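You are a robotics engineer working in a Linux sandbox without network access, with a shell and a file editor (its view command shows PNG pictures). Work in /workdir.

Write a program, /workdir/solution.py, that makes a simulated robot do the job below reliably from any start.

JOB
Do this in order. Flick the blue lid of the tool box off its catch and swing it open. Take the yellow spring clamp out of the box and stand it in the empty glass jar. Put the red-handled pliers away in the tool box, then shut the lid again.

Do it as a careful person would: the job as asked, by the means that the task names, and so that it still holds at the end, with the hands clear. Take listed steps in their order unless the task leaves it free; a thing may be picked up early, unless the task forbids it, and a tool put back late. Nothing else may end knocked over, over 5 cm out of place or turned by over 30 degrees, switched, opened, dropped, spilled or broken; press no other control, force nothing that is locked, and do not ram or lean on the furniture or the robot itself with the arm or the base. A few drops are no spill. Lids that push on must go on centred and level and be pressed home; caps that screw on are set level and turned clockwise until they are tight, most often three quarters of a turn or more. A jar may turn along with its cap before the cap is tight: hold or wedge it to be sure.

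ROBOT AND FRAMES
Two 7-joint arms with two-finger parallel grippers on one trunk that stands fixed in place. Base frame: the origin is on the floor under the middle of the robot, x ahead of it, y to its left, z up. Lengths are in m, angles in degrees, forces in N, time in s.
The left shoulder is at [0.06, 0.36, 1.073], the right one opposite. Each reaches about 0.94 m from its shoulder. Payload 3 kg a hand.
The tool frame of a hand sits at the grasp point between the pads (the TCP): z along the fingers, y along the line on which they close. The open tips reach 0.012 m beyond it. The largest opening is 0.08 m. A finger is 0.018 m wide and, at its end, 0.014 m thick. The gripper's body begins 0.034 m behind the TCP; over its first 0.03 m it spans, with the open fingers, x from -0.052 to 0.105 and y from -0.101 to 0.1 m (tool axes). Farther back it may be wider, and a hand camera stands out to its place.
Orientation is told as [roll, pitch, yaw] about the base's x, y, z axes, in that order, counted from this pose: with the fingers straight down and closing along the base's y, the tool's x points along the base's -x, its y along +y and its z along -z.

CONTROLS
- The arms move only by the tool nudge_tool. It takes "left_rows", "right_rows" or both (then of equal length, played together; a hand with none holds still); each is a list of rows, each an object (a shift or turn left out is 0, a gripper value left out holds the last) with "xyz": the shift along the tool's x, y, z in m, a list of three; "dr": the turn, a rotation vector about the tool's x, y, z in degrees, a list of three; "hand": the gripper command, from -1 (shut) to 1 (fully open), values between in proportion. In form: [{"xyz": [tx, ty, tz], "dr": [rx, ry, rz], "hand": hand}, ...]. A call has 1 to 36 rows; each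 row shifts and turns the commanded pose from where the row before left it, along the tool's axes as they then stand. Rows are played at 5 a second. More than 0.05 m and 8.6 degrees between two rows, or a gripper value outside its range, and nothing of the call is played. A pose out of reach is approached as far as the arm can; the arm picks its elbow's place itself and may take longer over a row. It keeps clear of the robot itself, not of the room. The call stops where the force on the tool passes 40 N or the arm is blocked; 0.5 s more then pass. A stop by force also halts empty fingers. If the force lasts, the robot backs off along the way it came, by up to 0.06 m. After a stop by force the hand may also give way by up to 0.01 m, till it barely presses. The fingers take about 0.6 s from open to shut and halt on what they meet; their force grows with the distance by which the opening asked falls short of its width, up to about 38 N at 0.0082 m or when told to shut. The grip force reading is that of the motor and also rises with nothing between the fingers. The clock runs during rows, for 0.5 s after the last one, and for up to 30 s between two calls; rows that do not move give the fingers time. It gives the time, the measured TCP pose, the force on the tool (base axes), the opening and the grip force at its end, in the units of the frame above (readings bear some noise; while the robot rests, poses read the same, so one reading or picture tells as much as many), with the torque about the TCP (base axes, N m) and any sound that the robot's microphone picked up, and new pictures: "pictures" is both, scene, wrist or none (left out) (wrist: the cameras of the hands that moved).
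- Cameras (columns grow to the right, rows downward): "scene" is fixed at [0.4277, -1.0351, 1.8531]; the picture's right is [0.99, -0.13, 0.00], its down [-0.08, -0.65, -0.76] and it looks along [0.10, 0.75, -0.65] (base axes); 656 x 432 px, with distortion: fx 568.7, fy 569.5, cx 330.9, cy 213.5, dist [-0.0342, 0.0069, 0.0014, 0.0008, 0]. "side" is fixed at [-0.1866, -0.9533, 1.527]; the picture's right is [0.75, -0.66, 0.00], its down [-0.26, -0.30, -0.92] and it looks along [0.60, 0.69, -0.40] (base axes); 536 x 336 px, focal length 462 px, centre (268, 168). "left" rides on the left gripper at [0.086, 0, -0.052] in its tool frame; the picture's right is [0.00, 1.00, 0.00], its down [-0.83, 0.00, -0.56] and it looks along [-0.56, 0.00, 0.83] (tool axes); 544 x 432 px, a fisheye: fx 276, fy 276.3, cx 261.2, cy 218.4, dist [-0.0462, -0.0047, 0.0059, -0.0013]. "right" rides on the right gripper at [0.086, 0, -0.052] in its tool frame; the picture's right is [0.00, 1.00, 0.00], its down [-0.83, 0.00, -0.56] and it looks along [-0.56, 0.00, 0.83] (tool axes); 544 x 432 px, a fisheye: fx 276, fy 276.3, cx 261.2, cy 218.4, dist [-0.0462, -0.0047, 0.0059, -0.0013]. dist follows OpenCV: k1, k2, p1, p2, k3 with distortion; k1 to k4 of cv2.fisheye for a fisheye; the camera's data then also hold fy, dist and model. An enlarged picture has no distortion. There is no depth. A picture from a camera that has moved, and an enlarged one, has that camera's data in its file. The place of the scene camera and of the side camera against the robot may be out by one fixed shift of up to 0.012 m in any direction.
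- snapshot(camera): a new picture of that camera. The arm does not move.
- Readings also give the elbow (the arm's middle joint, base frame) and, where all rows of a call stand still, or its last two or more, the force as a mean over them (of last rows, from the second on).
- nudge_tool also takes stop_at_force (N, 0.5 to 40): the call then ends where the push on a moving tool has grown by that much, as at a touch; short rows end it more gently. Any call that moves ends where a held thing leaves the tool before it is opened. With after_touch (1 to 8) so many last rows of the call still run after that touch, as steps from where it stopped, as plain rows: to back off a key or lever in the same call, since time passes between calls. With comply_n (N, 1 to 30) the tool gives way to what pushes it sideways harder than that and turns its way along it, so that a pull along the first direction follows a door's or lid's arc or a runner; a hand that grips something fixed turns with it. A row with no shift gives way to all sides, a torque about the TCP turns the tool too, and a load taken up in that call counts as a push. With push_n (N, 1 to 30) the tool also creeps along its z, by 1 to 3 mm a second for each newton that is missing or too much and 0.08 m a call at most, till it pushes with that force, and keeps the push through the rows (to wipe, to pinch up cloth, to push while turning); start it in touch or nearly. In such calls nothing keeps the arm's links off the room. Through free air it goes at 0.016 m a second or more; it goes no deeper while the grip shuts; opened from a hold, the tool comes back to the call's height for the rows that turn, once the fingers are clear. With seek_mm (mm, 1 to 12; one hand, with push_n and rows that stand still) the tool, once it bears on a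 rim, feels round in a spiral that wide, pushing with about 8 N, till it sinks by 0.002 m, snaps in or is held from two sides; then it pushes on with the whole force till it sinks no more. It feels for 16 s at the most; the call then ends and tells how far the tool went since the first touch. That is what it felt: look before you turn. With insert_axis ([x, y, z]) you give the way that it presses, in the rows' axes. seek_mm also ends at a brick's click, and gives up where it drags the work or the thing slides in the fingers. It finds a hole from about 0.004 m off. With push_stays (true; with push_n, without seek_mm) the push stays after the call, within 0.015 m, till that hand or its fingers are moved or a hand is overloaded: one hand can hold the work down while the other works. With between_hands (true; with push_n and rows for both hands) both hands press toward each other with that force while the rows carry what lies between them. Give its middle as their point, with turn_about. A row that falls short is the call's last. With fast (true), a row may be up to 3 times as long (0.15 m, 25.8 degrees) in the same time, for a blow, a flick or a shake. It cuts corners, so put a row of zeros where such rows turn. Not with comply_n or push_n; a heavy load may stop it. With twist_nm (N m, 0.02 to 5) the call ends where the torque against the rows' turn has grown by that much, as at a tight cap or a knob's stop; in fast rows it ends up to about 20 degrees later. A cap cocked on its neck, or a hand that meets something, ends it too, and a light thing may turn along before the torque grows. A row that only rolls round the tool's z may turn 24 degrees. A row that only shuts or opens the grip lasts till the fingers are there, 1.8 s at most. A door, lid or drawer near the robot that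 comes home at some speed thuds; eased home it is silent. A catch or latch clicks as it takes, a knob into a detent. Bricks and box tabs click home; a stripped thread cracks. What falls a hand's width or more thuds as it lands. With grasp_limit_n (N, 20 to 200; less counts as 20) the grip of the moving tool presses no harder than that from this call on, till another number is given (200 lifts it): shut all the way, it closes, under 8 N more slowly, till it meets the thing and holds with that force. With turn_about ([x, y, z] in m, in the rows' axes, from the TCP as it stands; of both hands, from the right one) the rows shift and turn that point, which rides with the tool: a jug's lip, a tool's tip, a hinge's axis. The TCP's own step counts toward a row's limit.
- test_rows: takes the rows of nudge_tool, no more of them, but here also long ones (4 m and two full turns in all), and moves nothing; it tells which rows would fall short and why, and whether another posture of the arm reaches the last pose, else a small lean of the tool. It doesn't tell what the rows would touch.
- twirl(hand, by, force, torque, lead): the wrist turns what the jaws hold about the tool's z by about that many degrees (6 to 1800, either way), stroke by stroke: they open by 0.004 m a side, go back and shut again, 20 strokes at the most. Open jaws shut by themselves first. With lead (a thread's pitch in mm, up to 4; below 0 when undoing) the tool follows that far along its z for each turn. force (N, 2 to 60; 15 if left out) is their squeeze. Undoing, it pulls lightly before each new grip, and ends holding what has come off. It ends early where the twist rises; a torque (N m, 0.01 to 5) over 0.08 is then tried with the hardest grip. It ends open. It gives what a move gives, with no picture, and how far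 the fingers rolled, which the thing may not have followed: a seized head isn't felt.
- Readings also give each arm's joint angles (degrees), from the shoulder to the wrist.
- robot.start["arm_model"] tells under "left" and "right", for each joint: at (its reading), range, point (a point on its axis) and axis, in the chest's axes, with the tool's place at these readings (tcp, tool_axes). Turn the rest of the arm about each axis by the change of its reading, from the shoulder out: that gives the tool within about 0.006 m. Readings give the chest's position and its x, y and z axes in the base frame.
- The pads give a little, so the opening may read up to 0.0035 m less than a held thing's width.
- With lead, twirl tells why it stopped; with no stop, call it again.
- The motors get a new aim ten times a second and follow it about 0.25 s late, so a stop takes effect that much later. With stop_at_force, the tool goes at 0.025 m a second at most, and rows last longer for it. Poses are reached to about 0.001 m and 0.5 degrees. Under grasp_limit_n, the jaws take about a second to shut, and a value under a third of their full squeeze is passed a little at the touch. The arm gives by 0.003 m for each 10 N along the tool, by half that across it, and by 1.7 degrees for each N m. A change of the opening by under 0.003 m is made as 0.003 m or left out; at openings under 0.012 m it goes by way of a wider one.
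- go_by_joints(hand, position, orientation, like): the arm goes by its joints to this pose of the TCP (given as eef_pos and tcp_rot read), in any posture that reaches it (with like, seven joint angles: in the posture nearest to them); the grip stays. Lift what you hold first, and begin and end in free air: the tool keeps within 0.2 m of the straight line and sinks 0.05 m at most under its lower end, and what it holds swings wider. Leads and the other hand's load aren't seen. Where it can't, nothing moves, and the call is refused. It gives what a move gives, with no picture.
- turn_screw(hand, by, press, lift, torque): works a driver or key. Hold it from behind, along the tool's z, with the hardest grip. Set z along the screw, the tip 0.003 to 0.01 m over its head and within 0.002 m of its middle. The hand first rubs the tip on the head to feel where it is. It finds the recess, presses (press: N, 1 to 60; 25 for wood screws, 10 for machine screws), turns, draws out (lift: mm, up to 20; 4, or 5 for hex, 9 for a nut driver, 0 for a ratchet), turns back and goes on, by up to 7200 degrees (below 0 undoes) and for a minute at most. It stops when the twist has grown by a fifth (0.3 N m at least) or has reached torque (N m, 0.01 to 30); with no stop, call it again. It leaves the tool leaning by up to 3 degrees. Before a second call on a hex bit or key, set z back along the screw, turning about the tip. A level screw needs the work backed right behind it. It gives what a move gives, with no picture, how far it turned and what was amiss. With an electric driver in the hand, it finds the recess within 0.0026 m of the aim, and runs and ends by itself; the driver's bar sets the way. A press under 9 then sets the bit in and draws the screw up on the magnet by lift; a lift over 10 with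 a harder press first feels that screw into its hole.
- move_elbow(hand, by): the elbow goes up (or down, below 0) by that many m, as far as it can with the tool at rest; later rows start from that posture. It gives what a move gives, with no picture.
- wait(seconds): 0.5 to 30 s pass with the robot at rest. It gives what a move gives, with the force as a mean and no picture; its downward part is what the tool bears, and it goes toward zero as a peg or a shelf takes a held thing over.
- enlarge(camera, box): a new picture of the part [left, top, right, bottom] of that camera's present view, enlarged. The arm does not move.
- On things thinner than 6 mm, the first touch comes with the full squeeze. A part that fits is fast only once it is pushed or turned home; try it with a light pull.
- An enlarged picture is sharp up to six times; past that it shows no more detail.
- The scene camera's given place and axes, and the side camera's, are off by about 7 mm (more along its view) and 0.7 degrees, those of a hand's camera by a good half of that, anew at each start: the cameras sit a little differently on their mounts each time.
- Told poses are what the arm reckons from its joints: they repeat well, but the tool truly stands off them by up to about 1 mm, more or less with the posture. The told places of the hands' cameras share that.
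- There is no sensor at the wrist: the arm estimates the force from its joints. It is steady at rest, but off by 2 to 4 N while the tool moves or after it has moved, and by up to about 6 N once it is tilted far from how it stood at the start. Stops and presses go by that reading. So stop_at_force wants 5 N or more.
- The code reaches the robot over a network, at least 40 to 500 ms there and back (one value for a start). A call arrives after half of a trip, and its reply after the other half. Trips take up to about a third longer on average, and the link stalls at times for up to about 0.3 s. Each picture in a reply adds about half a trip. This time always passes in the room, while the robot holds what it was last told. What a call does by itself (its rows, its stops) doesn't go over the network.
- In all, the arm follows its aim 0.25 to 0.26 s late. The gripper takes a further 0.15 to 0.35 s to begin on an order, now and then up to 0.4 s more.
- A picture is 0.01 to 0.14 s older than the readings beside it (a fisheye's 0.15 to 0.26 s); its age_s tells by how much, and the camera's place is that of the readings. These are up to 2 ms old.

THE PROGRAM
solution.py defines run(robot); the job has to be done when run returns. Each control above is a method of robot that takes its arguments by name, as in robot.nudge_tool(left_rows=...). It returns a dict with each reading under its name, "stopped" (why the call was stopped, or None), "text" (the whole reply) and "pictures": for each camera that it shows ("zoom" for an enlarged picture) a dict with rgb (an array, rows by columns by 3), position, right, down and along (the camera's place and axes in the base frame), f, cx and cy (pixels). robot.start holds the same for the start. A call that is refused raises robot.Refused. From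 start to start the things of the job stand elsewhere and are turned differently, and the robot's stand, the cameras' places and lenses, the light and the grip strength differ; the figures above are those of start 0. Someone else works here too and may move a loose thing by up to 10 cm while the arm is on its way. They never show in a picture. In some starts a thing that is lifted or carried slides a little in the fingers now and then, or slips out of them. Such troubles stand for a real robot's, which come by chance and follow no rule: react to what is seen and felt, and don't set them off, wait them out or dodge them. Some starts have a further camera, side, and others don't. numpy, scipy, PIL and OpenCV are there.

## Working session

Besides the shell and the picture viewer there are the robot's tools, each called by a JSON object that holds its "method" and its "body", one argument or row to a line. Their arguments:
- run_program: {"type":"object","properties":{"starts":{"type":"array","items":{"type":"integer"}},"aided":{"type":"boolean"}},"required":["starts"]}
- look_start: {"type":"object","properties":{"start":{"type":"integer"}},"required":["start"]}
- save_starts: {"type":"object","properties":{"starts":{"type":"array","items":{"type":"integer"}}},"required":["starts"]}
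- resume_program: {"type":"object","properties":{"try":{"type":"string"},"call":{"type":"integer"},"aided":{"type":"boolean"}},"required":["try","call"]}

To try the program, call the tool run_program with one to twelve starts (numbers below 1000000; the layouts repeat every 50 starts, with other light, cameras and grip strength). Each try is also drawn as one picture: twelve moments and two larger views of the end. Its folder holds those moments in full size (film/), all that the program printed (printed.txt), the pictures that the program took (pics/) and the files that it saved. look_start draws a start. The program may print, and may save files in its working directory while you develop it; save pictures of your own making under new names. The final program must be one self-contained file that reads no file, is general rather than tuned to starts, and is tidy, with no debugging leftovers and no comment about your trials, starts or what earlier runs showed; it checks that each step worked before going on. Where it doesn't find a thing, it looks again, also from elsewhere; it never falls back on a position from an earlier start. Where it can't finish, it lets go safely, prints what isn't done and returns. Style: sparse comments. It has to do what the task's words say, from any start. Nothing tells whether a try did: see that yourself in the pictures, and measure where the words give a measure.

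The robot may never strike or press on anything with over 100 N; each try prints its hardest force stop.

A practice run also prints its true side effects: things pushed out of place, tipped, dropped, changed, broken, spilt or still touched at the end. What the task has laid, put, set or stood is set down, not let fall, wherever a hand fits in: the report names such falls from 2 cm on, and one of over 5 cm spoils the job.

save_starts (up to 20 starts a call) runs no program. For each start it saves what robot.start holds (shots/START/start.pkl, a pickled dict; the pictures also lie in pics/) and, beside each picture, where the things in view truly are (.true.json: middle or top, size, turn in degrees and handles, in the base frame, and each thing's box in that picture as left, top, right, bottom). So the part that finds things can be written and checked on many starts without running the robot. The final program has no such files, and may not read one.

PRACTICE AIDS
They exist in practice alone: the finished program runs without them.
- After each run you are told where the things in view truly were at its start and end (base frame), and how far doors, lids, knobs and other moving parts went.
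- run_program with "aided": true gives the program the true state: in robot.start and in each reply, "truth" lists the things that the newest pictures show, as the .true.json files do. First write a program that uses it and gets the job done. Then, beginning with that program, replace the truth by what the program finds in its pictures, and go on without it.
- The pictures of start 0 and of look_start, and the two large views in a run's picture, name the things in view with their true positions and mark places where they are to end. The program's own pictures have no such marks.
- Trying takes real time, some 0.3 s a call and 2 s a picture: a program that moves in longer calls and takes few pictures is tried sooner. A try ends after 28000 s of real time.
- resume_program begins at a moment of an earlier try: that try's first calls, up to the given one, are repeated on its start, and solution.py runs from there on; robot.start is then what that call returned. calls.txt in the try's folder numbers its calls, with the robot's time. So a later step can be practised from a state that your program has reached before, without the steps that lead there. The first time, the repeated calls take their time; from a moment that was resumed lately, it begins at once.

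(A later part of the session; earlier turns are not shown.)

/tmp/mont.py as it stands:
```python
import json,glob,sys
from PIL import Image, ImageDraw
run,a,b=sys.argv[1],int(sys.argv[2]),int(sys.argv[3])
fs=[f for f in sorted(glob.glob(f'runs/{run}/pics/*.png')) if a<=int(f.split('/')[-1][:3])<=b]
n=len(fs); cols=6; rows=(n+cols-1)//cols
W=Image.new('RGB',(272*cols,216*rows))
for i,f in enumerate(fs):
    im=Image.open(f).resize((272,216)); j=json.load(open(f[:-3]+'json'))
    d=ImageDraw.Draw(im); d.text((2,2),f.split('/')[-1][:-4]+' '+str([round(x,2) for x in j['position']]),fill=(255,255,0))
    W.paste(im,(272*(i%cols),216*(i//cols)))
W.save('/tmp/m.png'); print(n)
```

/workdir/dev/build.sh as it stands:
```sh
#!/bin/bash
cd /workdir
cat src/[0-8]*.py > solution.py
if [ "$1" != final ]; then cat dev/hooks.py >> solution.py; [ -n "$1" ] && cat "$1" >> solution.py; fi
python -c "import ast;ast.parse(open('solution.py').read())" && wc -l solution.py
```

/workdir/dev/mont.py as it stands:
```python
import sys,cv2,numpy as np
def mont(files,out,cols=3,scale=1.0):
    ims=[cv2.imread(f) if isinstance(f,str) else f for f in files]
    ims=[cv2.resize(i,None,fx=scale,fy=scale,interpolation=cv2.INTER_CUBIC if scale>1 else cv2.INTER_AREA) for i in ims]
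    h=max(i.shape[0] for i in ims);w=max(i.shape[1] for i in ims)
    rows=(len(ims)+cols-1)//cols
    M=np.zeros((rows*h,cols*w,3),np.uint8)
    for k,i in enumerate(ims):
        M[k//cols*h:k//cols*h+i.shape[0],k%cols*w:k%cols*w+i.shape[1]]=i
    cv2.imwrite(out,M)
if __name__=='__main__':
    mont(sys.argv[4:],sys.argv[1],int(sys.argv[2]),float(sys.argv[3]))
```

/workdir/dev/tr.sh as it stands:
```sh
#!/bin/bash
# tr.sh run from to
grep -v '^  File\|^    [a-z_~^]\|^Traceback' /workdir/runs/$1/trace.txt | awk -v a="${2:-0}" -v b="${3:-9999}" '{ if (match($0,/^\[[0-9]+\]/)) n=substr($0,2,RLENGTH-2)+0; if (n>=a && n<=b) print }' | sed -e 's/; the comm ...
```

```bash
cd /workdir; printf 'def run(robot):\n    print(robot.start["text"])\n' > solution.py
```

```text
(no output)
```

{"method": "resume_program", "body": {
  "try": "069_start8030",
  "call": 101
}}

```text
start 8030: the program ran to its end; ended at 188 s after 0 calls; force stops 0; side effects: none; picture: runs/073_start8030/film.png
truly, at the start (base frame, m): tool box lid middle [0.629, 0.0, 0.987], turned to -0.0 degrees (shut 0.0, open 105.0); preserving jar middle [0.514, -0.329, 0.876], turned 121.0 degrees; pliers middle [0.608, 0.328, 0.828], turned -78.0 degrees; cheese safe right door middle [0.389, 0.57, 1.3], turned to 0.0 degrees (shut 0.0, open 95.0)
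truly, at the end (base frame, m): tool box lid middle [0.63, -0.002, 0.987], turned to -0.0 degrees (shut 0.0, open 105.0); spring clamp middle [0.533, -0.34, 0.904], turned -25.0 degrees; preserving jar middle [0.514, -0.33, 0.876], turned 122.0 degrees; cheese safe right door middle [0.389, 0.57, 1.3], turned to 0.0 degrees (shut 0.0, open 95.0); cheese safe left door middle [0.091, 0.57, 1.3], turned to 0.0 degrees (shut 0.0, open 95.0)
truly, parts that move: tool box lid turns from 0 (shut) to 105 (open) degrees: -0 at the start, -0 to -0 on the way, -0 at the end; cheese safe right door turns from 0 (shut) to 95 (open) degrees: 0 at the start, 0 to 0 on the way, 0 at the end; jam table spoon drawer slides from 0 (shut) to 352 (open) mm: 0 at the start, 0 to 0 on the way, 0 at the end; left hot plate heat dial turns from 210 (shut) to 0 (open) degrees: 210 at the start, 210 to 210 on the way, 210 at the end; cheese safe left door turns from 0 (shut) to 95 (open) degrees: 0 at the start, 0 to 0 on the way, 0 at the end
clock: 188.1
left_eef_pos: [0.5014, 0.3985, 1.3298]
left_tcp_rot: [0.1, 0.0, -45.2]
left_ft_force: [-0.9, 1.1, 1.8]
left_wrist_torque: [-0.16, 0.02, 0.05]
left_opening: 0.0
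left_finger_force: 18.9
left_joint angles: [20.5, -18.3, -19.8, 98.5, -6.3, 98.7, -44.5]
left_elbow: [0.046, 0.395, 1.3971]
right_eef_pos: [0.3395, -0.4002, 1.3297]
right_tcp_rot: [0.3, -0.3, 44.6]
right_ft_force: [1.7, 0.5, -0.9]
right_wrist_torque: [0.02, 0.02, -0.13]
right_opening: 0.08
right_finger_force: 0.1
right_joint angles: [-24.3, -44.0, 8.2, 118.4, 6.3, 105.3, -61.4]
right_elbow: [-0.081, -0.283, 1.357]
chest position: [0.0001, -0.0002, 1.0731]
chest axes: [[1.0, 0.0001, -0.0001], [-0.0001, 1.0, 0.0001], [0.0001, -0.0001, 1.0]]
```

```bash
cd /workdir; dev/build.sh final; cmp solution.py /tmp/solution_v11.py && echo restored
```

```text
1646 solution.py
restored
```

View /workdir/runs/069_start8030/film/11_188s.png

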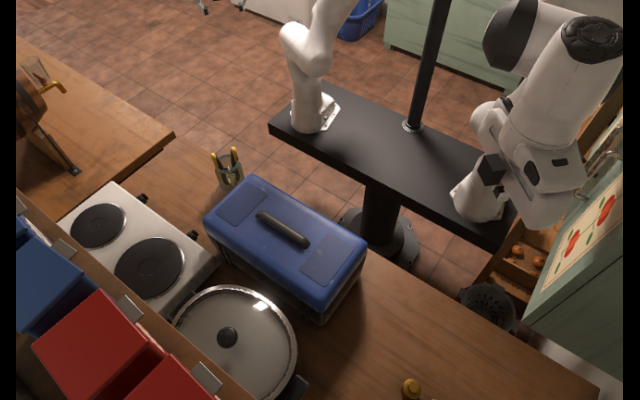

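```bash
cd /workdir; dev/build.sh
```

```text
1726 solution.py
```

{"method": "run_program", "body": {
  "starts": [8030]
}}

```text
start 8030: the program ran to its end; ended at 246 s after 131 calls; force stops 0; side effects: none; picture: runs/074_start8030/film.png
truly, at the start (base frame, m): tool box lid middle [0.629, 0.0, 0.987], turned to -0.0 degrees (shut 0.0, open 105.0); preserving jar middle [0.514, -0.329, 0.876], turned 121.0 degrees; pliers middle [0.608, 0.328, 0.828], turned -78.0 degrees; cheese safe right door middle [0.389, 0.57, 1.3], turned to 0.0 degrees (shut 0.0, open 95.0)
truly, at the end (base frame, m): tool box lid middle [0.63, 0.0, 0.987], turned to -0.0 degrees (shut 0.0, open 105.0); spring clamp middle [0.533, -0.341, 0.905], turned -26.0 degrees; preserving jar middle [0.514, -0.332, 0.876], turned 125.0 degrees; pliers middle [0.627, 0.003, 0.832], turned 42.0 degrees; tool box top [0.631, 0.0, 0.824], turned -90.0 degrees; cheese safe right door middle [0.389, 0.57, 1.3], turned to 0.0 degrees (shut 0.0, open 95.0); cheese safe left door middle [0.091, 0.57, 1.3], turned to 0.0 degrees (shut 0.0, open 95.0)
truly, parts that move: tool box lid turns from 0 (shut) to 105 (open) degrees: -0 at the start, -0 to 105 on the way, -0 at the end; cheese safe right door turns from 0 (shut) to 95 (open) degrees: 0 at the start, 0 to 0 on the way, 0 at the end; cheese safe left door turns from 0 (shut) to 95 (open) degrees: 0 at the start, 0 to 0 on the way, 0 at the end; jam table spoon drawer slides from 0 (shut) to 352 (open) mm: 0 at the start, 0 to 0 on the way, 0 at the end; left hot plate heat dial turns from 210 (shut) to 0 (open) degrees: 210 at the start, 210 to 210 on the way, 210 at the end; raisins tin lid turns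 from 0 (shut) to 105 (open) degrees: -0 at the start, -0 to -0 on the way, -0 at the end; vanilla tin lid turns from 0 (shut) to 105 (open) degrees: -0 at the start, -0 to -0 on the way, -0 at the end; poppy tin lid turns from 0 (shut) to 105 (open) degrees: -0 at the start, -0 to -0 on the way, -0 at the end
[71] Trying to put the pliers in the box: the pliers slipped out of the fingers.
[82] Trying to put the pliers in the box: the pliers slipped out of the fingers.
[93] Trying to put the pliers in the box: the pliers slipped out of the fingers.
[131] Done.
```

```bash
cd /workdir; dev/build.sh final; cmp solution.py /tmp/solution_v11.py && echo restored; r=$(ls -d runs/07*_start8030 | tail -1); echo $r; grep -n "stopped\|stops so far\|^==" $r/trace.txt | sed 's/q \[[^]]*\]//; s/; the commanded.*//' | cut -c1-230 | awk '/stops so far/{c++; if(c>2) next} {print}'
```

```text
1646 solution.py
restored
runs/074_start8030
1:== survey
7:== open_lid
15:== flick
23:== raise_lid
38:== move_clamp
39:== take_clamp
40:== locate
47:== hover
58:[34] nudge right t=60.1 [0.65, -0.0002, 0.8399] [-0.2, -0.2, -0.5] F [2.3, 2.2, -2.0] op 0.0675 10.5  stopped in row 4 (right hand): the held thing left the tool
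66:== aim_at_jar
88:== stand_clamp
99:[56] nudge right t=100.1 [0.5115, -0.3384, 0.974] [0.5, -65.4, 59.2] F [1.5, 0.3, 0.0] op 0.0558 23.6  stopped in row 2 (right hand): the force on the tool changed by as much as was asked
105:== stow_pliers
106:== locate
113:== hover
124:[71] nudge left t=126.0 [0.6168, 0.3268, 0.9297] [0.2, 0.1, -78.2] F [-1.8, 0.0, 0.5] op 0.0331 0.0  stopped in row 8 (left hand): the held thing left the tool
126:== stow_pliers
127:== locate
132:== hover
144:[82] nudge left t=144.6 [0.5663, 0.3167, 0.9257] [0.0, -0.1, -69.9] F [-1.4, -0.5, 0.2] op 0.0137 0.0  stopped in row 7 (left hand): the held thing left the tool
146:== stow_pliers
147:== locate
152:== hover
164:[93] nudge left t=163.4 [0.6141, 0.3311, 0.9326] [0.1, 0.1, -81.9] F [-0.3, 1.1, 0.6] op 0.0 16.7  stopped in row 8 (left hand): the held thing left the tool
166:== stow_pliers
167:== locate
172:== hover
189:== aim_at_box
200:== lay_down
207:== shut_lid
208:== lower_lid
230:== let_go
```

```bash
cd /workdir; W=190 dev/tr.sh 074_start8030 63 107 | sed 's/q \[[^]]*\]//' | grep -v "travel\|^==" ; python3 /tmp/mont.py 074_start8030 78 135
```

```text
[63] look left 
 > find_lying 16 ['pliers'] (([ 0.6154, 0.3248, 282.25 ]), (0.9534517))
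[64] nudge left t=117.4 [0.6159, 0.3244, 0.9727] [0.0, 0.2, -77.9] F [-1.2, 1.1, 2.0] op 0.08 0.0 
[65] look left 
 > find_lying 17 ['pliers'] (([ 0.6153, 0.3282, 282.25 ]), (0.9839659))
[66] nudge left t=119.0 [0.6162, 0.3278, 0.882] [0.0, 0.2, -77.7] F [-0.6, 1.1, 1.8] op 0.08 0.1 
[67] look left 
 > find_lying 18 ['pliers'] (([ 0.6163, 0.3273, 281.875 ]), (0.97470164))
[68] nudge left t=120.0 [0.6173, 0.3268, 0.8607] [0.1, 0.2, -78.2] F [-0.9, 0.9, 2.0] op 0.08 0.2 
[69] nudge left t=122.3 [0.6169, 0.3268, 0.8324] [0.0, 0.2, -78.2] F [-0.5, -0.2, 1.3] op 0.08 0.0 
[70] nudge left t=124.2 [0.6169, 0.3268, 0.8324] [0.0, 0.2, -78.2] F [0.1, -0.1, 1.1] op 0.0484 23.8 
[71] nudge left t=126.0 [0.6168, 0.3268, 0.9297] [0.2, 0.1, -78.2] F [-1.8, 0.0, 0.5] op 0.0331 0.0  stopped in row 8 (left hand): the held thing left the tool
Trying to put the pliers in the box: the pliers slipped out of the fingers.
[72] nudge left t=130.5 [0.571, 0.3803, 1.1201] [-0.1, -0.2, -0.2] F [-1.1, 0.6, 0.8] op 0.0 17.8 
[73] look left 
 > find_lying 19 ['pliers'] (([ 0.563 , 0.3157, 290.625 ]), (0.96544313))
[74] nudge left t=134.3 [0.5633, 0.3157, 0.9727] [-0.2, 0.2, -69.5] F [-1.2, 0.4, 0.3] op 0.0 17.5 
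[75] nudge left t=135.8 [0.5629, 0.3158, 0.9728] [-0.2, 0.0, -69.4] F [-0.4, 0.4, -0.3] op 0.08 0.0 
[76] look left 
 > find_lying 20 ['pliers'] (([ 0.5658, 0.3177, 290.625 ]), (0.9865018))
[77] nudge left t=137.4 [0.5659, 0.3171, 0.8829] [-0.2, 0.0, -69.4] F [-2.0, -1.2, 2.4] op 0.08 0.0 
[78] look left 
 > find_lying 21 ['pliers'] (([ 0.5664, 0.3168, 290.25 ]), (0.97707677))
[79] nudge left t=138.4 [0.5666, 0.3165, 0.8607] [-0.2, 0.0, -69.9] F [0.4, 0.5, 1.2] op 0.08 0.0 
[80] nudge left t=140.8 [0.5665, 0.3171, 0.8325] [-0.2, 0.0, -69.9] F [-0.4, 0.1, 2.1] op 0.08 0.0 
[81] nudge left t=142.8 [0.566, 0.3166, 0.8326] [-0.2, 0.0, -69.9] F [-0.3, 0.4, 1.5] op 0.0484 24.2 
[82] nudge left t=144.6 [0.5663, 0.3167, 0.9257] [0.0, -0.1, -69.9] F [-1.4, -0.5, 0.2] op 0.0137 0.0  stopped in row 7 (left hand): the held thing left the tool
Trying to put the pliers in the box: the pliers slipped out of the fingers.
[83] nudge left t=148.6 [0.5707, 0.26, 1.1198] [-0.2, 0.0, 0.0] F [-1.0, 0.5, 0.3] op 0.0 16.5 
[84] look left 
 > find_lying 22 ['pliers'] (([ 0.6115, 0.3271, 278.5 ]), (0.9466382))
[85] nudge left t=153.0 [0.6117, 0.327, 0.9727] [0.0, 0.1, -81.9] F [-0.6, 1.3, 2.1] op 0.0 16.4 
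[86] nudge left t=154.6 [0.6119, 0.3269, 0.9721] [0.0, 0.1, -81.4] F [-0.9, 1.3, 0.9] op 0.08 0.0 
[87] look left 
 > find_lying 23 ['pliers'] (([ 0.6148, 0.3311, 278.875 ]), (0.98545504))
[88] nudge left t=156.1 [0.6149, 0.3318, 0.8819] [0.0, 0.1, -81.4] F [-0.5, 0.1, 2.1] op 0.08 0.1 
[89] look left 
 > find_lying 24 ['pliers'] (([ 0.6142, 0.3306, 278.125 ]), (0.97975254))
[90] nudge left t=157.2 [0.6142, 0.3311, 0.8606] [0.1, 0.1, -81.9] F [0.8, 0.4, 2.2] op 0.08 0.1 
[91] nudge left t=159.5 [0.6143, 0.331, 0.8322] [0.1, 0.1, -81.9] F [-1.7, 1.0, 2.9] op 0.08 0.1 
[92] nudge left t=161.3 [0.6141, 0.331, 0.8322] [0.0, 0.1, -81.9] F [-1.1, 0.9, 1.5] op 0.0484 24.1 
[93] nudge left t=163.4 [0.6141, 0.3311, 0.9326] [0.1, 0.1, -81.9] F [-0.3, 1.1, 0.6] op 0.0 16.7  stopped in row 8 (left hand): the held thing left the tool
Trying to put the pliers in the box: the pliers slipped out of the fingers.
[94] nudge left t=167.8 [0.5707, 0.3802, 1.1198] [-0.1, -0.3, -0.2] F [-0.1, -0.4, 1.2] op 0.0 16.2 
[95] look left 
 > find_lying 25 ['pliers'] (([ 0.5548, 0.3181, 286.875 ]), (0.97179365))
[96] nudge left t=171.8 [0.5546, 0.318, 0.9722] [-0.2, 0.1, -73.3] F [-1.3, 0.7, 0.7] op 0.0 16.7 
[97] nudge left t=173.5 [0.5546, 0.3182, 0.9723] [-0.2, 0.1, -73.2] F [-1.3, 0.6, 0.8] op 0.08 0.1 
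[98] look left 
 > find_lying 26 ['pliers'] (([ 0.5579, 0.3201, 286.875 ]), (0.98756444))
[99] nudge left t=175.0 [0.5578, 0.32, 0.8833] [-0.2, 0.1, -73.2] F [-0.4, 1.1, 1.9] op 0.08 0.2 
[100] look left 
 > find_lying 27 ['pliers'] (([ 0.5586, 0.3188, 286.5 ]), (0.9779901))
[101] nudge left t=176.1 [0.5586, 0.3197, 0.8605] [-0.2, 0.1, -73.2] F [-1.3, 0.7, 0.9] op 0.08 0.0 
[102] nudge left t=178.4 [0.5591, 0.3186, 0.8326] [-0.2, 0.1, -73.2] F [0.5, 0.6, 1.6] op 0.08 0.1 
[103] nudge left t=180.5 [0.5588, 0.3185, 0.8326] [0.0, 0.2, -73.5] F [-1.1, 0.4, 2.1] op 0.0484 23.0 
[104] nudge left t=183.0 [0.5587, 0.3189, 0.973] [0.0, 0.2, -73.5] F [-0.4, 0.4, -0.9] op 0.0484 23.6 
[105] look left 
 > find_held 28 ['pliers'] (([0.001 , 0. , 0.0067]), ([-179.25 , -0.375, 180. ]), (0.9818571257485283))
 > fit_held 28 ['pliers'] (([0.0029, 0.0005, 0.004 ]), ([ 178.3537, 0.5756, -179.7351]), (0.8389830508474576))
 bite 16.2
[106] nudge left t=186.9 [0.6129, 0.0004, 1.0605] [-0.1, 0.0, -0.5] F [0.7, 2.8, -1.2] op 0.0484 23.4 
[107] look left 
 > fit_box 29 [] (([ 0.6177, -0.0004, 0.0183]), (105.03034012904502), (0.8428571428571429))
15
```

View /tmp/m.png

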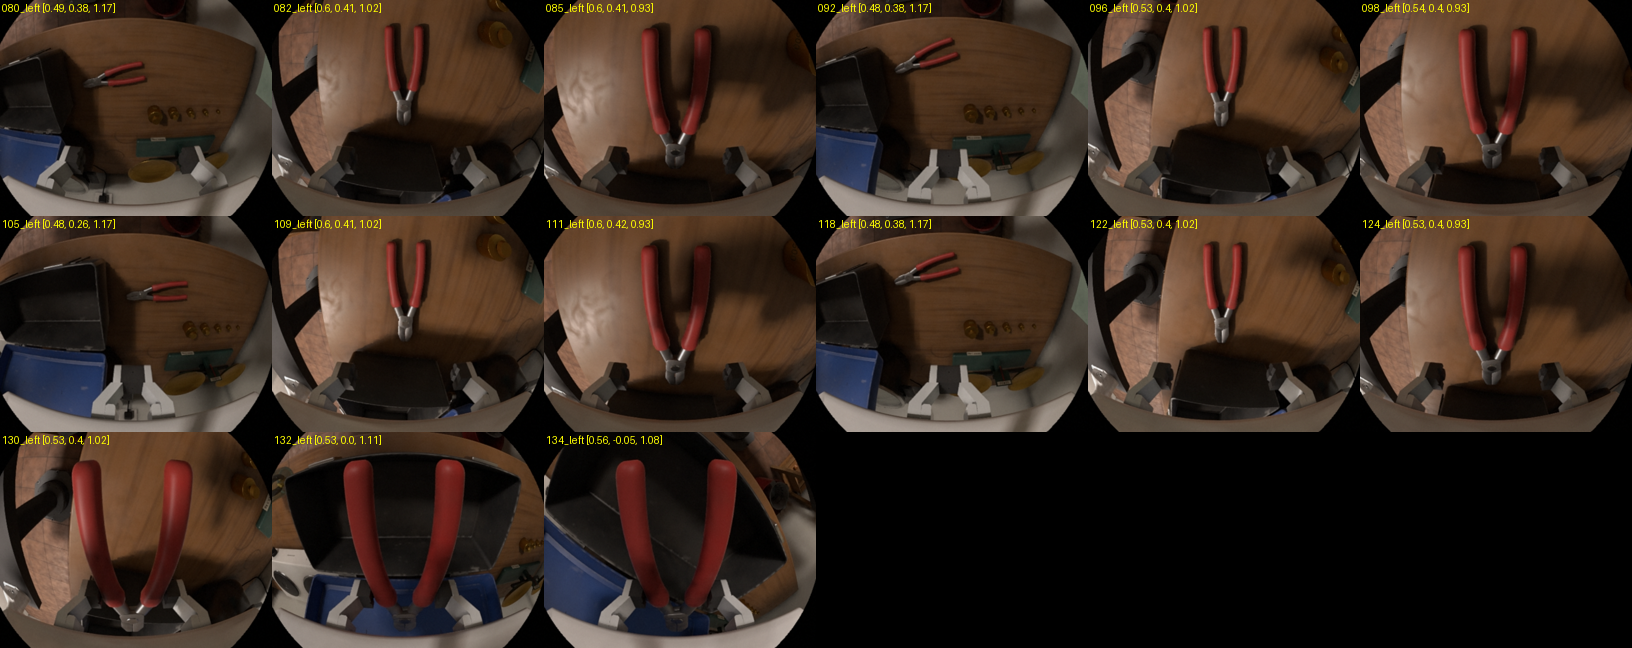

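```bash
cd /workdir; cmp solution.py /tmp/solution_v11.py && echo final; grep -n "truth\|open(\|pickle" solution.py
```

```text
final
```

{"method": "run_program", "body": {
  "starts": [8003,8006,8009,8012,8013,8019,8021,8026,8028,8040,8044,8049]
}}

```text
start 8003: the program ran to its end; ended at 237 s after 110 calls; force stops 0; side effects: none; picture: runs/075_start8003/film.png
truly, at the start (base frame, m): tool box lid middle [0.729, 0.0, 0.987], turned to -0.0 degrees (shut 0.0, open 105.0); preserving jar middle [0.68, -0.39, 0.876], turned -93.0 degrees; pliers middle [0.677, 0.483, 0.828], turned -141.0 degrees; cheese safe right door middle [0.489, 0.57, 1.3], turned to 0.0 degrees (shut 0.0, open 95.0); cheese safe left door middle [0.191, 0.57, 1.3], turned to 0.0 degrees (shut 0.0, open 95.0)
truly, at the end (base frame, m): tool box lid middle [0.727, 0.003, 0.987], turned to -0.0 degrees (shut 0.0, open 105.0); spring clamp middle [0.69, -0.411, 0.905], turned -75.0 degrees; preserving jar middle [0.681, -0.392, 0.876], turned -94.0 degrees; pliers middle [0.728, 0.011, 0.832], turned -130.0 degrees; tool box top [0.728, 0.003, 0.824], turned -90.0 degrees; cheese safe left door middle [0.191, 0.57, 1.3], turned to 0.0 degrees (shut 0.0, open 95.0); cheese safe right door middle [0.489, 0.57, 1.3], turned to 0.0 degrees (shut 0.0, open 95.0)
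truly, parts that move: tool box lid turns from 0 (shut) to 105 (open) degrees: -0 at the start, -0 to 104 on the way, -0 at the end; cheese safe right door turns from 0 (shut) to 95 (open) degrees: 0 at the start, 0 to 0 on the way, 0 at the end; cheese safe left door turns from 0 (shut) to 95 (open) degrees: 0 at the start, 0 to 0 on the way, 0 at the end; left hot plate heat dial turns from 210 (shut) to 0 (open) degrees: 210 at the start, 210 to 210 on the way, 210 at the end; raisins tin lid turns from 0 (shut) to 105 (open) degrees: -0 at the start, -0 to -0 on the way, -0 at the end; vanilla tin lid turns from 0 (shut) to 105 (open) degrees: -0 at the start, -0 to -0 on the way, -0 at the end; poppy tin lid turns from 0 (shut) to 105 (open) degrees: -0 at the start, -0 to -0 on the way, -0 at the end; slow cooker heat dial turns from 210 (shut) to 0 (open) degrees: 210 at the start, 210 to 210 on the way, 210 at the end
Trying to put the pliers in the box: the pliers slipped out of the fingers.
Done.

start 8006: the program ran to its end; ended at 194 s after 102 calls; force stops 0; side effects: none; picture: runs/075_start8006/film.png
truly, at the start (base frame, m): tool box lid middle [0.629, 0.0, 0.987], turned to -0.0 degrees (shut 0.0, open 105.0); preserving jar middle [0.589, -0.378, 0.876], turned -124.0 degrees; pliers middle [0.612, 0.408, 0.828], turned -72.0 degrees; cheese safe right door middle [0.389, 0.57, 1.3], turned to 0.0 degrees (shut 0.0, open 95.0)
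truly, at the end (base frame, m): tool box lid middle [0.632, -0.001, 0.987], turned to -0.0 degrees (shut 0.0, open 105.0); spring clamp middle [0.598, -0.396, 0.904], turned -77.0 degrees; preserving jar middle [0.582, -0.383, 0.876], turned -127.0 degrees; pliers middle [0.641, -0.009, 0.832], turned -35.0 degrees; cheese safe right door middle [0.389, 0.57, 1.3], turned to 0.0 degrees (shut 0.0, open 95.0); cheese safe left door middle [0.091, 0.57, 1.3], turned to 0.0 degrees (shut 0.0, open 95.0)
truly, parts that move: tool box lid turns from 0 (shut) to 105 (open) degrees: -0 at the start, -0 to 104.2 on the way, -0 at the end; cheese safe right door turns from 0 (shut) to 95 (open) degrees: 0 at the start, 0 to 0 on the way, 0 at the end; cheese safe left door turns from 0 (shut) to 95 (open) degrees: 0 at the start, 0 to 0 on the way, 0 at the end; jam table spoon drawer slides from 0 (shut) to 352 (open) mm: 0 at the start, 0 to 0 on the way, 0 at the end; left hot plate heat dial turns from 210 (shut) to 0 (open) degrees: 210 at the start, 210 to 210 on the way, 210 at the end; jam table lid drawer slides from 0 (shut) to 352 (open) mm: 0 at the start, 0 to 0 on the way, 0 at the end; raisins tin lid turns from 0 (shut) to 105 (open) degrees: -0 at the start, -0 to -0 on the way, -0 at the end; poppy tin lid turns from 0 (shut) to 105 (open) degrees: -0 at the start, -0 to -0 on the way, -0 at the end
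Done.

start 8009: the program ran to its end; ended at 249 s after 108 calls; force stops 0; side effects: none; picture: runs/075_start8009/film.png
truly, at the start (base frame, m): tool box lid middle [0.679, 0.0, 0.987], turned to -0.0 degrees (shut 0.0, open 105.0); preserving jar middle [0.553, -0.3, 0.876], turned -25.0 degrees; pliers middle [0.601, 0.373, 0.828], turned 102.0 degrees; cheese safe right door middle [0.439, 0.57, 1.3], turned to 0.0 degrees (shut 0.0, open 95.0)
truly, at the end (base frame, m): tool box lid middle [0.679, -0.001, 0.987], turned to -0.0 degrees (shut 0.0, open 105.0); spring clamp middle [0.572, -0.312, 0.905], turned -13.0 degrees; preserving jar middle [0.553, -0.302, 0.876], turned -23.0 degrees; pliers middle [0.675, -0.004, 0.832], turned -42.0 degrees; cheese safe right door middle [0.439, 0.57, 1.3], turned to 0.0 degrees (shut 0.0, open 95.0)
truly, parts that move: tool box lid turns from 0 (shut) to 105 (open) degrees: -0 at the start, -0 to 105 on the way, -0 at the end; cheese safe right door turns from 0 (shut) to 95 (open) degrees: 0 at the start, 0 to 0 on the way, 0 at the end; cheese safe left door turns from 0 (shut) to 95 (open) degrees: 0 at the start, 0 to 0 on the way, 0 at the end; slow cooker heat dial turns from 210 (shut) to 0 (open) degrees: 210 at the start, 210 to 210 on the way, 210 at the end; jam table spoon drawer slides from 0 (shut) to 352 (open) mm: 0 at the start, 0 to 0 on the way, 0 at the end; left hot plate heat dial turns from 210 (shut) to 0 (open) degrees: 210 at the start, 210 to 210 on the way, 210 at the end; jam table lid drawer slides from 0 (shut) to 352 (open) mm: 0 at the start, 0 to 0 on the way, 0 at the end; raisins tin lid turns from 0 (shut) to 105 (open) degrees: -0 at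 the start, -0 to -0 on the way, -0 at the end
Done.

start 8012: the program ran to its end; ended at 250 s after 122 calls; force stops 0; side effects: none; picture: runs/075_start8012/film.png
truly, at the start (base frame, m): tool box lid middle [0.679, 0.0, 0.987], turned to -0.0 degrees (shut 0.0, open 105.0); preserving jar middle [0.609, -0.402, 0.876], turned -17.0 degrees; pliers middle [0.65, 0.268, 0.828], turned -173.0 degrees; cheese safe right door middle [0.439, 0.57, 1.3], turned to 0.0 degrees (shut 0.0, open 95.0)
truly, at the end (base frame, m): tool box lid middle [0.679, 0.0, 0.987], turned to -0.0 degrees (shut 0.0, open 105.0); spring clamp middle [0.615, -0.425, 0.904], turned -65.0 degrees; preserving jar middle [0.603, -0.407, 0.876], turned -12.0 degrees; pliers middle [0.687, 0.0, 0.832], turned 131.0 degrees; cheese safe right door middle [0.439, 0.57, 1.3], turned to 0.0 degrees (shut 0.0, open 95.0); cheese safe left door middle [0.141, 0.57, 1.3], turned to 0.0 degrees (shut 0.0, open 95.0)
truly, parts that move: tool box lid turns from 0 (shut) to 105 (open) degrees: -0 at the start, -0 to 105 on the way, -0 at the end; cheese safe right door turns from 0 (shut) to 95 (open) degrees: 0 at the start, 0 to 0 on the way, 0 at the end; jam table spoon drawer slides from 0 (shut) to 352 (open) mm: 0 at the start, 0 to 0 on the way, 0 at the end; left hot plate heat dial turns from 210 (shut) to 0 (open) degrees: 210 at the start, 210 to 210 on the way, 210 at the end; jam table lid drawer slides from 0 (shut) to 352 (open) mm: 0 at the start, 0 to 0 on the way, 0 at the end; raisins tin lid turns from 0 (shut) to 105 (open) degrees: -0 at the start, -0 to -0 on the way, -0 at the end; vanilla tin lid turns from 0 (shut) to 105 (open)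 degrees: -0 at the start, -0 to -0 on the way, -0 at the end; poppy tin lid turns from 0 (shut) to 105 (open) degrees: -0 at the start, -0 to -0 on the way, -0 at the end
Done.

start 8013: the program ran to its end; ended at 206 s after 99 calls; force stops 0; side effects: none; picture: runs/075_start8013/film.png
truly, at the start (base frame, m): tool box lid middle [0.679, 0.0, 0.987], turned to -0.0 degrees (shut 0.0, open 105.0); preserving jar middle [0.65, -0.498, 0.876], turned 87.0 degrees; pliers middle [0.572, 0.462, 0.828], turned -86.0 degrees; cheese safe right door middle [0.439, 0.57, 1.3], turned to 0.0 degrees (shut 0.0, open 95.0)
truly, at the end (base frame, m): tool box lid middle [0.68, 0.0, 0.987], turned to -0.0 degrees (shut 0.0, open 105.0); spring clamp middle [0.661, -0.515, 0.904], turned -47.0 degrees; preserving jar middle [0.65, -0.498, 0.876], turned 87.0 degrees; pliers middle [0.674, -0.006, 0.832], turned -42.0 degrees; tool box top [0.681, 0.0, 0.824], turned -90.0 degrees; cheese safe right door middle [0.439, 0.57, 1.3], turned to 0.0 degrees (shut 0.0, open 95.0); cheese safe left door middle [0.141, 0.57, 1.3], turned to 0.0 degrees (shut 0.0, open 95.0)
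truly, parts that move: tool box lid turns from 0 (shut) to 105 (open) degrees: -0 at the start, -0 to 105 on the way, -0 at the end; cheese safe right door turns from 0 (shut) to 95 (open) degrees: 0 at the start, 0 to 0 on the way, 0 at the end; slow cooker heat dial turns from 210 (shut) to 0 (open) degrees: 210 at the start, 210 to 210 on the way, 210 at the end; jam table spoon drawer slides from 0 (shut) to 352 (open) mm: 0 at the start, 0 to 0 on the way, 0 at the end; left hot plate heat dial turns from 210 (shut) to 0 (open) degrees: 210 at the start, 210 to 210 on the way, 210 at the end; jam table lid drawer slides from 0 (shut) to 352 (open) mm: 0 at the start, 0 to 0 on the way, 0 at the end; raisins tin lid turns from 0 (shut) to 105 (open) degrees: -0 at the start, -0 to -0 on the way, -0 at the end; vanilla tin lid turns from 0 (shut) to 105 (open) degrees: -0 at the start, -0 to -0 on the way, -0 at the end
Done.

start 8019: the program ran to its end; ended at 251 s after 137 calls; force stops 0; side effects: none; picture: runs/075_start8019/film.png
truly, at the start (base frame, m): tool box lid middle [0.729, 0.0, 0.987], turned to -0.0 degrees (shut 0.0, open 105.0); preserving jar middle [0.627, -0.386, 0.876], turned 107.0 degrees; pliers middle [0.702, 0.262, 0.828], turned 1.0 degrees; cheese safe right door middle [0.489, 0.57, 1.3], turned to 0.0 degrees (shut 0.0, open 95.0)
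truly, at the end (base frame, m): tool box lid middle [0.728, -0.002, 0.987], turned to -0.0 degrees (shut 0.0, open 105.0); spring clamp middle [0.637, -0.409, 0.905], turned -98.0 degrees; preserving jar middle [0.625, -0.391, 0.876], turned 111.0 degrees; pliers middle [0.732, -0.007, 0.832], turned -41.0 degrees; cheese safe left door middle [0.191, 0.57, 1.3], turned to 0.0 degrees (shut 0.0, open 95.0); cheese safe right door middle [0.489, 0.57, 1.3], turned to 0.0 degrees (shut 0.0, open 95.0)
truly, parts that move: tool box lid turns from 0 (shut) to 105 (open) degrees: -0 at the start, -0 to 105 on the way, -0 at the end; cheese safe right door turns from 0 (shut) to 95 (open) degrees: 0 at the start, 0 to 0 on the way, 0 at the end; cheese safe left door turns from 0 (shut) to 95 (open) degrees: 0 at the start, 0 to 0 on the way, 0 at the end; slow cooker heat dial turns from 210 (shut) to 0 (open) degrees: 210 at the start, 210 to 210 on the way, 210 at the end; jam table spoon drawer slides from 0 (shut) to 352 (open) mm: 0 at the start, 0 to 0 on the way, 0 at the end; left hot plate heat dial turns from 210 (shut) to 0 (open) degrees: 210 at the start, 210 to 210 on the way, 210 at the end; jam table lid drawer slides from 0 (shut) to 352 (open) mm: 0 at the start, 0 to 0 on the way, 0 at the end; raisins tin lid turns from 0 (shut) to 105 (open) degrees: -0 at the start, -0 to -0 on the way, -0 at the end
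Trying to put the pliers in the box: the fingers closed badly on the pliers.
Trying to put the pliers in the box: the pliers slipped out of the fingers.
Done.

start 8021: the program ran to its end; ended at 213 s after 96 calls; force stops 0; side effects: none; picture: runs/075_start8021/film.png
truly, at the start (base frame, m): tool box lid middle [0.679, 0.0, 0.987], turned to -0.0 degrees (shut 0.0, open 105.0); preserving jar middle [0.605, -0.367, 0.876], turned -67.0 degrees; pliers middle [0.61, 0.373, 0.828], turned 84.0 degrees; cheese safe right door middle [0.439, 0.57, 1.3], turned to 0.0 degrees (shut 0.0, open 95.0)
truly, at the end (base frame, m): tool box lid middle [0.679, -0.002, 0.987], turned to -0.0 degrees (shut 0.0, open 105.0); spring clamp middle [0.614, -0.383, 0.907], turned -87.0 degrees; preserving jar middle [0.599, -0.367, 0.876], turned -63.0 degrees; pliers middle [0.674, -0.006, 0.832], turned -42.0 degrees; cheese safe right door middle [0.439, 0.57, 1.3], turned to 0.0 degrees (shut 0.0, open 95.0)
truly, parts that move: tool box lid turns from 0 (shut) to 105 (open) degrees: -0 at the start, -0 to 105 on the way, -0 at the end; cheese safe right door turns from 0 (shut) to 95 (open) degrees: 0 at the start, 0 to 0 on the way, 0 at the end; cheese safe left door turns from 0 (shut) to 95 (open) degrees: 0 at the start, 0 to 0 on the way, 0 at the end; jam table spoon drawer slides from 0 (shut) to 352 (open) mm: 0 at the start, 0 to 0 on the way, 0 at the end; left hot plate heat dial turns from 210 (shut) to 0 (open) degrees: 210 at the start, 210 to 210 on the way, 210 at the end; raisins tin lid turns from 0 (shut) to 105 (open) degrees: -0 at the start, -0 to -0 on the way, -0 at the end; vanilla tin lid turns from 0 (shut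) to 105 (open) degrees: -0 at the start, -0 to -0 on the way, -0 at the end; poppy tin lid turns from 0 (shut) to 105 (open) degrees: -0 at the start, -0 to -0 on the way, -0 at the end
Done.

start 8026: the program ran to its end; ended at 207 s after 100 calls; force stops 0; side effects: none; picture: runs/075_start8026/film.png
truly, at the start (base frame, m): tool box lid middle [0.629, 0.05, 0.987], turned to -0.0 degrees (shut 0.0, open 105.0); preserving jar middle [0.531, -0.332, 0.876], turned -17.0 degrees; pliers middle [0.581, 0.59, 0.828], turned 146.0 degrees; cheese safe right door middle [0.389, 0.62, 1.3], turned to 0.0 degrees (shut 0.0, open 95.0)
truly, at the end (base frame, m): tool box lid middle [0.63, 0.049, 0.987], turned to -0.0 degrees (shut 0.0, open 105.0); spring clamp middle [0.546, -0.348, 0.904], turned -49.0 degrees; preserving jar middle [0.532, -0.333, 0.876], turned -17.0 degrees; pliers middle [0.619, 0.058, 0.832], turned -137.0 degrees; tool box top [0.631, 0.049, 0.824], turned -90.0 degrees; cheese safe right door middle [0.389, 0.62, 1.3], turned to 0.0 degrees (shut 0.0, open 95.0)
truly, parts that move: tool box lid turns from 0 (shut) to 105 (open) degrees: -0 at the start, -0 to 105 on the way, -0 at the end; cheese safe right door turns from 0 (shut) to 95 (open) degrees: 0 at the start, 0 to 0 on the way, 0 at the end; cheese safe left door turns from 0 (shut) to 95 (open) degrees: 0 at the start, 0 to 0 on the way, 0 at the end; left hot plate heat dial turns from 210 (shut) to 0 (open) degrees: 210 at the start, 210 to 210 on the way, 210 at the end; raisins tin lid turns from 0 (shut) to 105 (open) degrees: -0 at the start, -0 to -0 on the way, -0 at the end; vanilla tin lid turns from 0 (shut) to 105 (open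) degrees: -0 at the start, -0 to -0 on the way, -0 at the end; poppy tin lid turns from 0 (shut) to 105 (open) degrees: -0 at the start, -0 to -0 on the way, -0 at the end; slow cooker heat dial turns from 210 (shut) to 0 (open) degrees: 210 at the start, 210 to 210 on the way, 210 at the end
Done.

start 8028: the program ran to its end; ended at 221 s after 114 calls; force stops 0; side effects: none; picture: runs/075_start8028/film.png
truly, at the start (base frame, m): tool box lid middle [0.729, 0.0, 0.987], turned to -0.0 degrees (shut 0.0, open 105.0); preserving jar middle [0.642, -0.432, 0.876], turned -63.0 degrees; pliers middle [0.643, 0.529, 0.828], turned -61.0 degrees; cheese safe right door middle [0.489, 0.57, 1.3], turned to 0.0 degrees (shut 0.0, open 95.0); cheese safe left door middle [0.191, 0.57, 1.3], turned to 0.0 degrees (shut 0.0, open 95.0)
truly, at the end (base frame, m): tool box lid middle [0.728, -0.002, 0.987], turned to -0.0 degrees (shut 0.0, open 105.0); spring clamp middle [0.653, -0.451, 0.904], turned -58.0 degrees; preserving jar middle [0.643, -0.433, 0.876], turned -65.0 degrees; pliers middle [0.731, -0.01, 0.832], turned 42.0 degrees; tool box top [0.729, -0.002, 0.824], turned -89.0 degrees; cheese safe right door middle [0.489, 0.57, 1.3], turned to 0.0 degrees (shut 0.0, open 95.0); cheese safe left door middle [0.191, 0.57, 1.3], turned to 0.0 degrees (shut 0.0, open 95.0)
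truly, parts that move: tool box lid turns from 0 (shut) to 105 (open) degrees: -0 at the start, -0 to 105 on the way, -0 at the end; cheese safe right door turns from 0 (shut) to 95 (open) degrees: 0 at the start, 0 to 0 on the way, 0 at the end; cheese safe left door turns from 0 (shut) to 95 (open) degrees: 0 at the start, 0 to 0 on the way, 0 at the end; jam table spoon drawer slides from 0 (shut) to 352 (open) mm: 0 at the start, 0 to 0 on the way, 0 at the end; left hot plate heat dial turns from 210 (shut) to 0 (open) degrees: 210 at the start, 210 to 210 on the way, 210 at the end; raisins tin lid turns from 0 (shut) to 105 (open) degrees: -0 at the start, -0 to -0 on the way, -0 at the end; vanilla tin lid turns from 0 (shut) to 105 (open) degrees: -0 at the start, -0 to -0 on the way, -0 at the end; poppy tin lid turns from 0 (shut) to 105 (open) degrees: -0 at the start, -0 to -0 on the way, -0 at the end
Trying to put the pliers in the box: the fingers closed badly on the pliers.
Done.

start 8040: the program ran to its end; ended at 251 s after 129 calls; force stops 0; side effects: none; picture: runs/075_start8040/film.png
truly, at the start (base frame, m): tool box lid middle [0.679, 0.0, 0.987], turned to -0.0 degrees (shut 0.0, open 105.0); preserving jar middle [0.659, -0.283, 0.876], turned -72.0 degrees; pliers middle [0.602, 0.497, 0.828], turned -7.0 degrees; cheese safe right door middle [0.439, 0.57, 1.3], turned to 0.0 degrees (shut 0.0, open 95.0)
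truly, at the end (base frame, m): tool box lid middle [0.68, -0.003, 0.987], turned to -0.0 degrees (shut 0.0, open 105.0); spring clamp middle [0.673, -0.3, 0.905], turned -41.0 degrees; preserving jar middle [0.659, -0.285, 0.876], turned -69.0 degrees; pliers middle [0.681, -0.014, 0.832], turned 42.0 degrees; tool box top [0.681, -0.003, 0.824], turned -89.0 degrees; cheese safe right door middle [0.439, 0.57, 1.3], turned to 0.0 degrees (shut 0.0, open 95.0); wheel of hard cheese middle [0.26, 0.69, 1.096], turned 180.0 degrees; cheese safe left door middle [0.141, 0.57, 1.3], turned to 0.0 degrees (shut 0.0, open 95.0)
truly, parts that move: tool box lid turns from 0 (shut) to 105 (open) degrees: -0 at the start, -0 to 104.4 on the way, -0 at the end; cheese safe right door turns from 0 (shut) to 95 (open) degrees: 0 at the start, 0 to 0 on the way, 0 at the end; cheese safe left door turns from 0 (shut) to 95 (open) degrees: 0 at the start, 0 to 0 on the way, 0 at the end; jam table spoon drawer slides from 0 (shut) to 352 (open) mm: 0 at the start, 0 to 0 on the way, 0 at the end; left hot plate heat dial turns from 210 (shut) to 0 (open) degrees: 210 at the start, 210 to 210 on the way, 210 at the end; jam table lid drawer slides from 0 (shut) to 352 (open) mm: 0 at the start, 0 to 0 on the way, 0 at the end; raisins tin lid turns from 0 (shut) to 105 (open) degrees: -0 at the start, -0 to -0 on the way, -0 at the end; vanilla tin lid turns from 0 (shut) to 105 (open) degrees: -0 at the start, -0 to -0 on the way, -0 at the end
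Trying to put the pliers in the box: the fingers closed badly on the pliers.
Trying to put the pliers in the box: the fingers closed badly on the pliers.
Done.

start 8044: the program ran to its end; ended at 211 s after 108 calls; force stops 0; side effects: none; picture: runs/075_start8044/film.png
truly, at the start (base frame, m): tool box lid middle [0.629, 0.05, 0.987], turned to -0.0 degrees (shut 0.0, open 105.0); preserving jar middle [0.557, -0.238, 0.876], turned 3.0 degrees; pliers middle [0.506, 0.363, 0.828], turned -70.0 degrees; cheese safe right door middle [0.389, 0.62, 1.3], turned to 0.0 degrees (shut 0.0, open 95.0)
truly, at the end (base frame, m): tool box lid middle [0.63, 0.049, 0.987], turned to -0.0 degrees (shut 0.0, open 105.0); spring clamp middle [0.572, -0.253, 0.904], turned -38.0 degrees; preserving jar middle [0.557, -0.238, 0.876], turned 3.0 degrees; pliers middle [0.641, 0.042, 0.832], turned 35.0 degrees; cheese safe right door middle [0.389, 0.62, 1.3], turned to 0.0 degrees (shut 0.0, open 95.0); cheese safe left door middle [0.091, 0.62, 1.3], turned to 0.0 degrees (shut 0.0, open 95.0); wheel of hard cheese middle [0.21, 0.74, 1.096], turned -180.0 degrees
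truly, parts that move: tool box lid turns from 0 (shut) to 105 (open) degrees: -0 at the start, -0 to 105 on the way, -0 at the end; cheese safe right door turns from 0 (shut) to 95 (open) degrees: 0 at the start, 0 to 0 on the way, 0 at the end; cheese safe left door turns from 0 (shut) to 95 (open) degrees: 0 at the start, 0 to 0 on the way, 0 at the end; jam table spoon drawer slides from 0 (shut) to 352 (open) mm: 0 at the start, 0 to 0 on the way, 0 at the end; left hot plate heat dial turns from 210 (shut) to 0 (open) degrees: 210 at the start, 210 to 210 on the way, 210 at the end; jam table lid drawer slides from 0 (shut) to 352 (open) mm: 0 at the start, 0 to 0 on the way, 0 at the end; raisins tin lid turns from 0 (shut) to 105 (open) degrees: -0 at the start, -0 to -0 on the way, -0 at the end; vanilla tin lid turns from 0 (shut) to 105 (open) degrees: -0 at the start, -0 to -0 on the way, -0 at the end
Done.

start 8049: the program ran to its end; ended at 272 s after 143 calls; force stops 0; side effects: none; picture: runs/075_start8049/film.png
truly, at the start (base frame, m): tool box lid middle [0.679, 0.0, 0.987], turned to -0.0 degrees (shut 0.0, open 105.0); preserving jar middle [0.589, -0.289, 0.876], turned 164.0 degrees; pliers middle [0.651, 0.345, 0.828], turned 91.0 degrees; cheese safe right door middle [0.439, 0.57, 1.3], turned to 0.0 degrees (shut 0.0, open 95.0)
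truly, at the end (base frame, m): tool box lid middle [0.68, -0.001, 0.987], turned to -0.0 degrees (shut 0.0, open 105.0); spring clamp middle [0.604, -0.304, 0.904], turned -38.0 degrees; preserving jar middle [0.589, -0.289, 0.876], turned 164.0 degrees; pliers middle [0.689, -0.01, 0.832], turned 42.0 degrees; cheese safe right door middle [0.439, 0.57, 1.3], turned to 0.0 degrees (shut 0.0, open 95.0); cheese safe left door middle [0.141, 0.57, 1.3], turned to 0.0 degrees (shut 0.0, open 95.0)
truly, parts that move: tool box lid turns from 0 (shut) to 105 (open) degrees: -0 at the start, -0 to 105 on the way, -0 at the end; cheese safe right door turns from 0 (shut) to 95 (open) degrees: 0 at the start, 0 to 0 on the way, 0 at the end; cheese safe left door turns from 0 (shut) to 95 (open) degrees: 0 at the start, 0 to 0 on the way, 0 at the end; jam table spoon drawer slides from 0 (shut) to 352 (open) mm: 0 at the start, 0 to 0 on the way, 0 at the end; left hot plate heat dial turns from 210 (shut) to 0 (open) degrees: 210 at the start, 210 to 210 on the way, 210 at the end; jam table lid drawer slides from 0 (shut) to 352 (open) mm: 0 at the start, 0 to 0 on the way, 0 at the end; raisins tin lid turns from 0 (shut) to 105 (open) degrees: -0 at the start, -0 to -0 on the way, -0 at the end; vanilla tin lid turns from 0 (shut) to 105 (open) degrees: -0 at the start, -0 to -0 on the way, -0 at the end
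Trying to put the pliers in the box: the pliers slipped out of the fingers.
Trying to put the pliers in the box: the pliers slipped out of the fingers.
Trying to put the pliers in the box: the pliers slipped out of the fingers.
Done.
```

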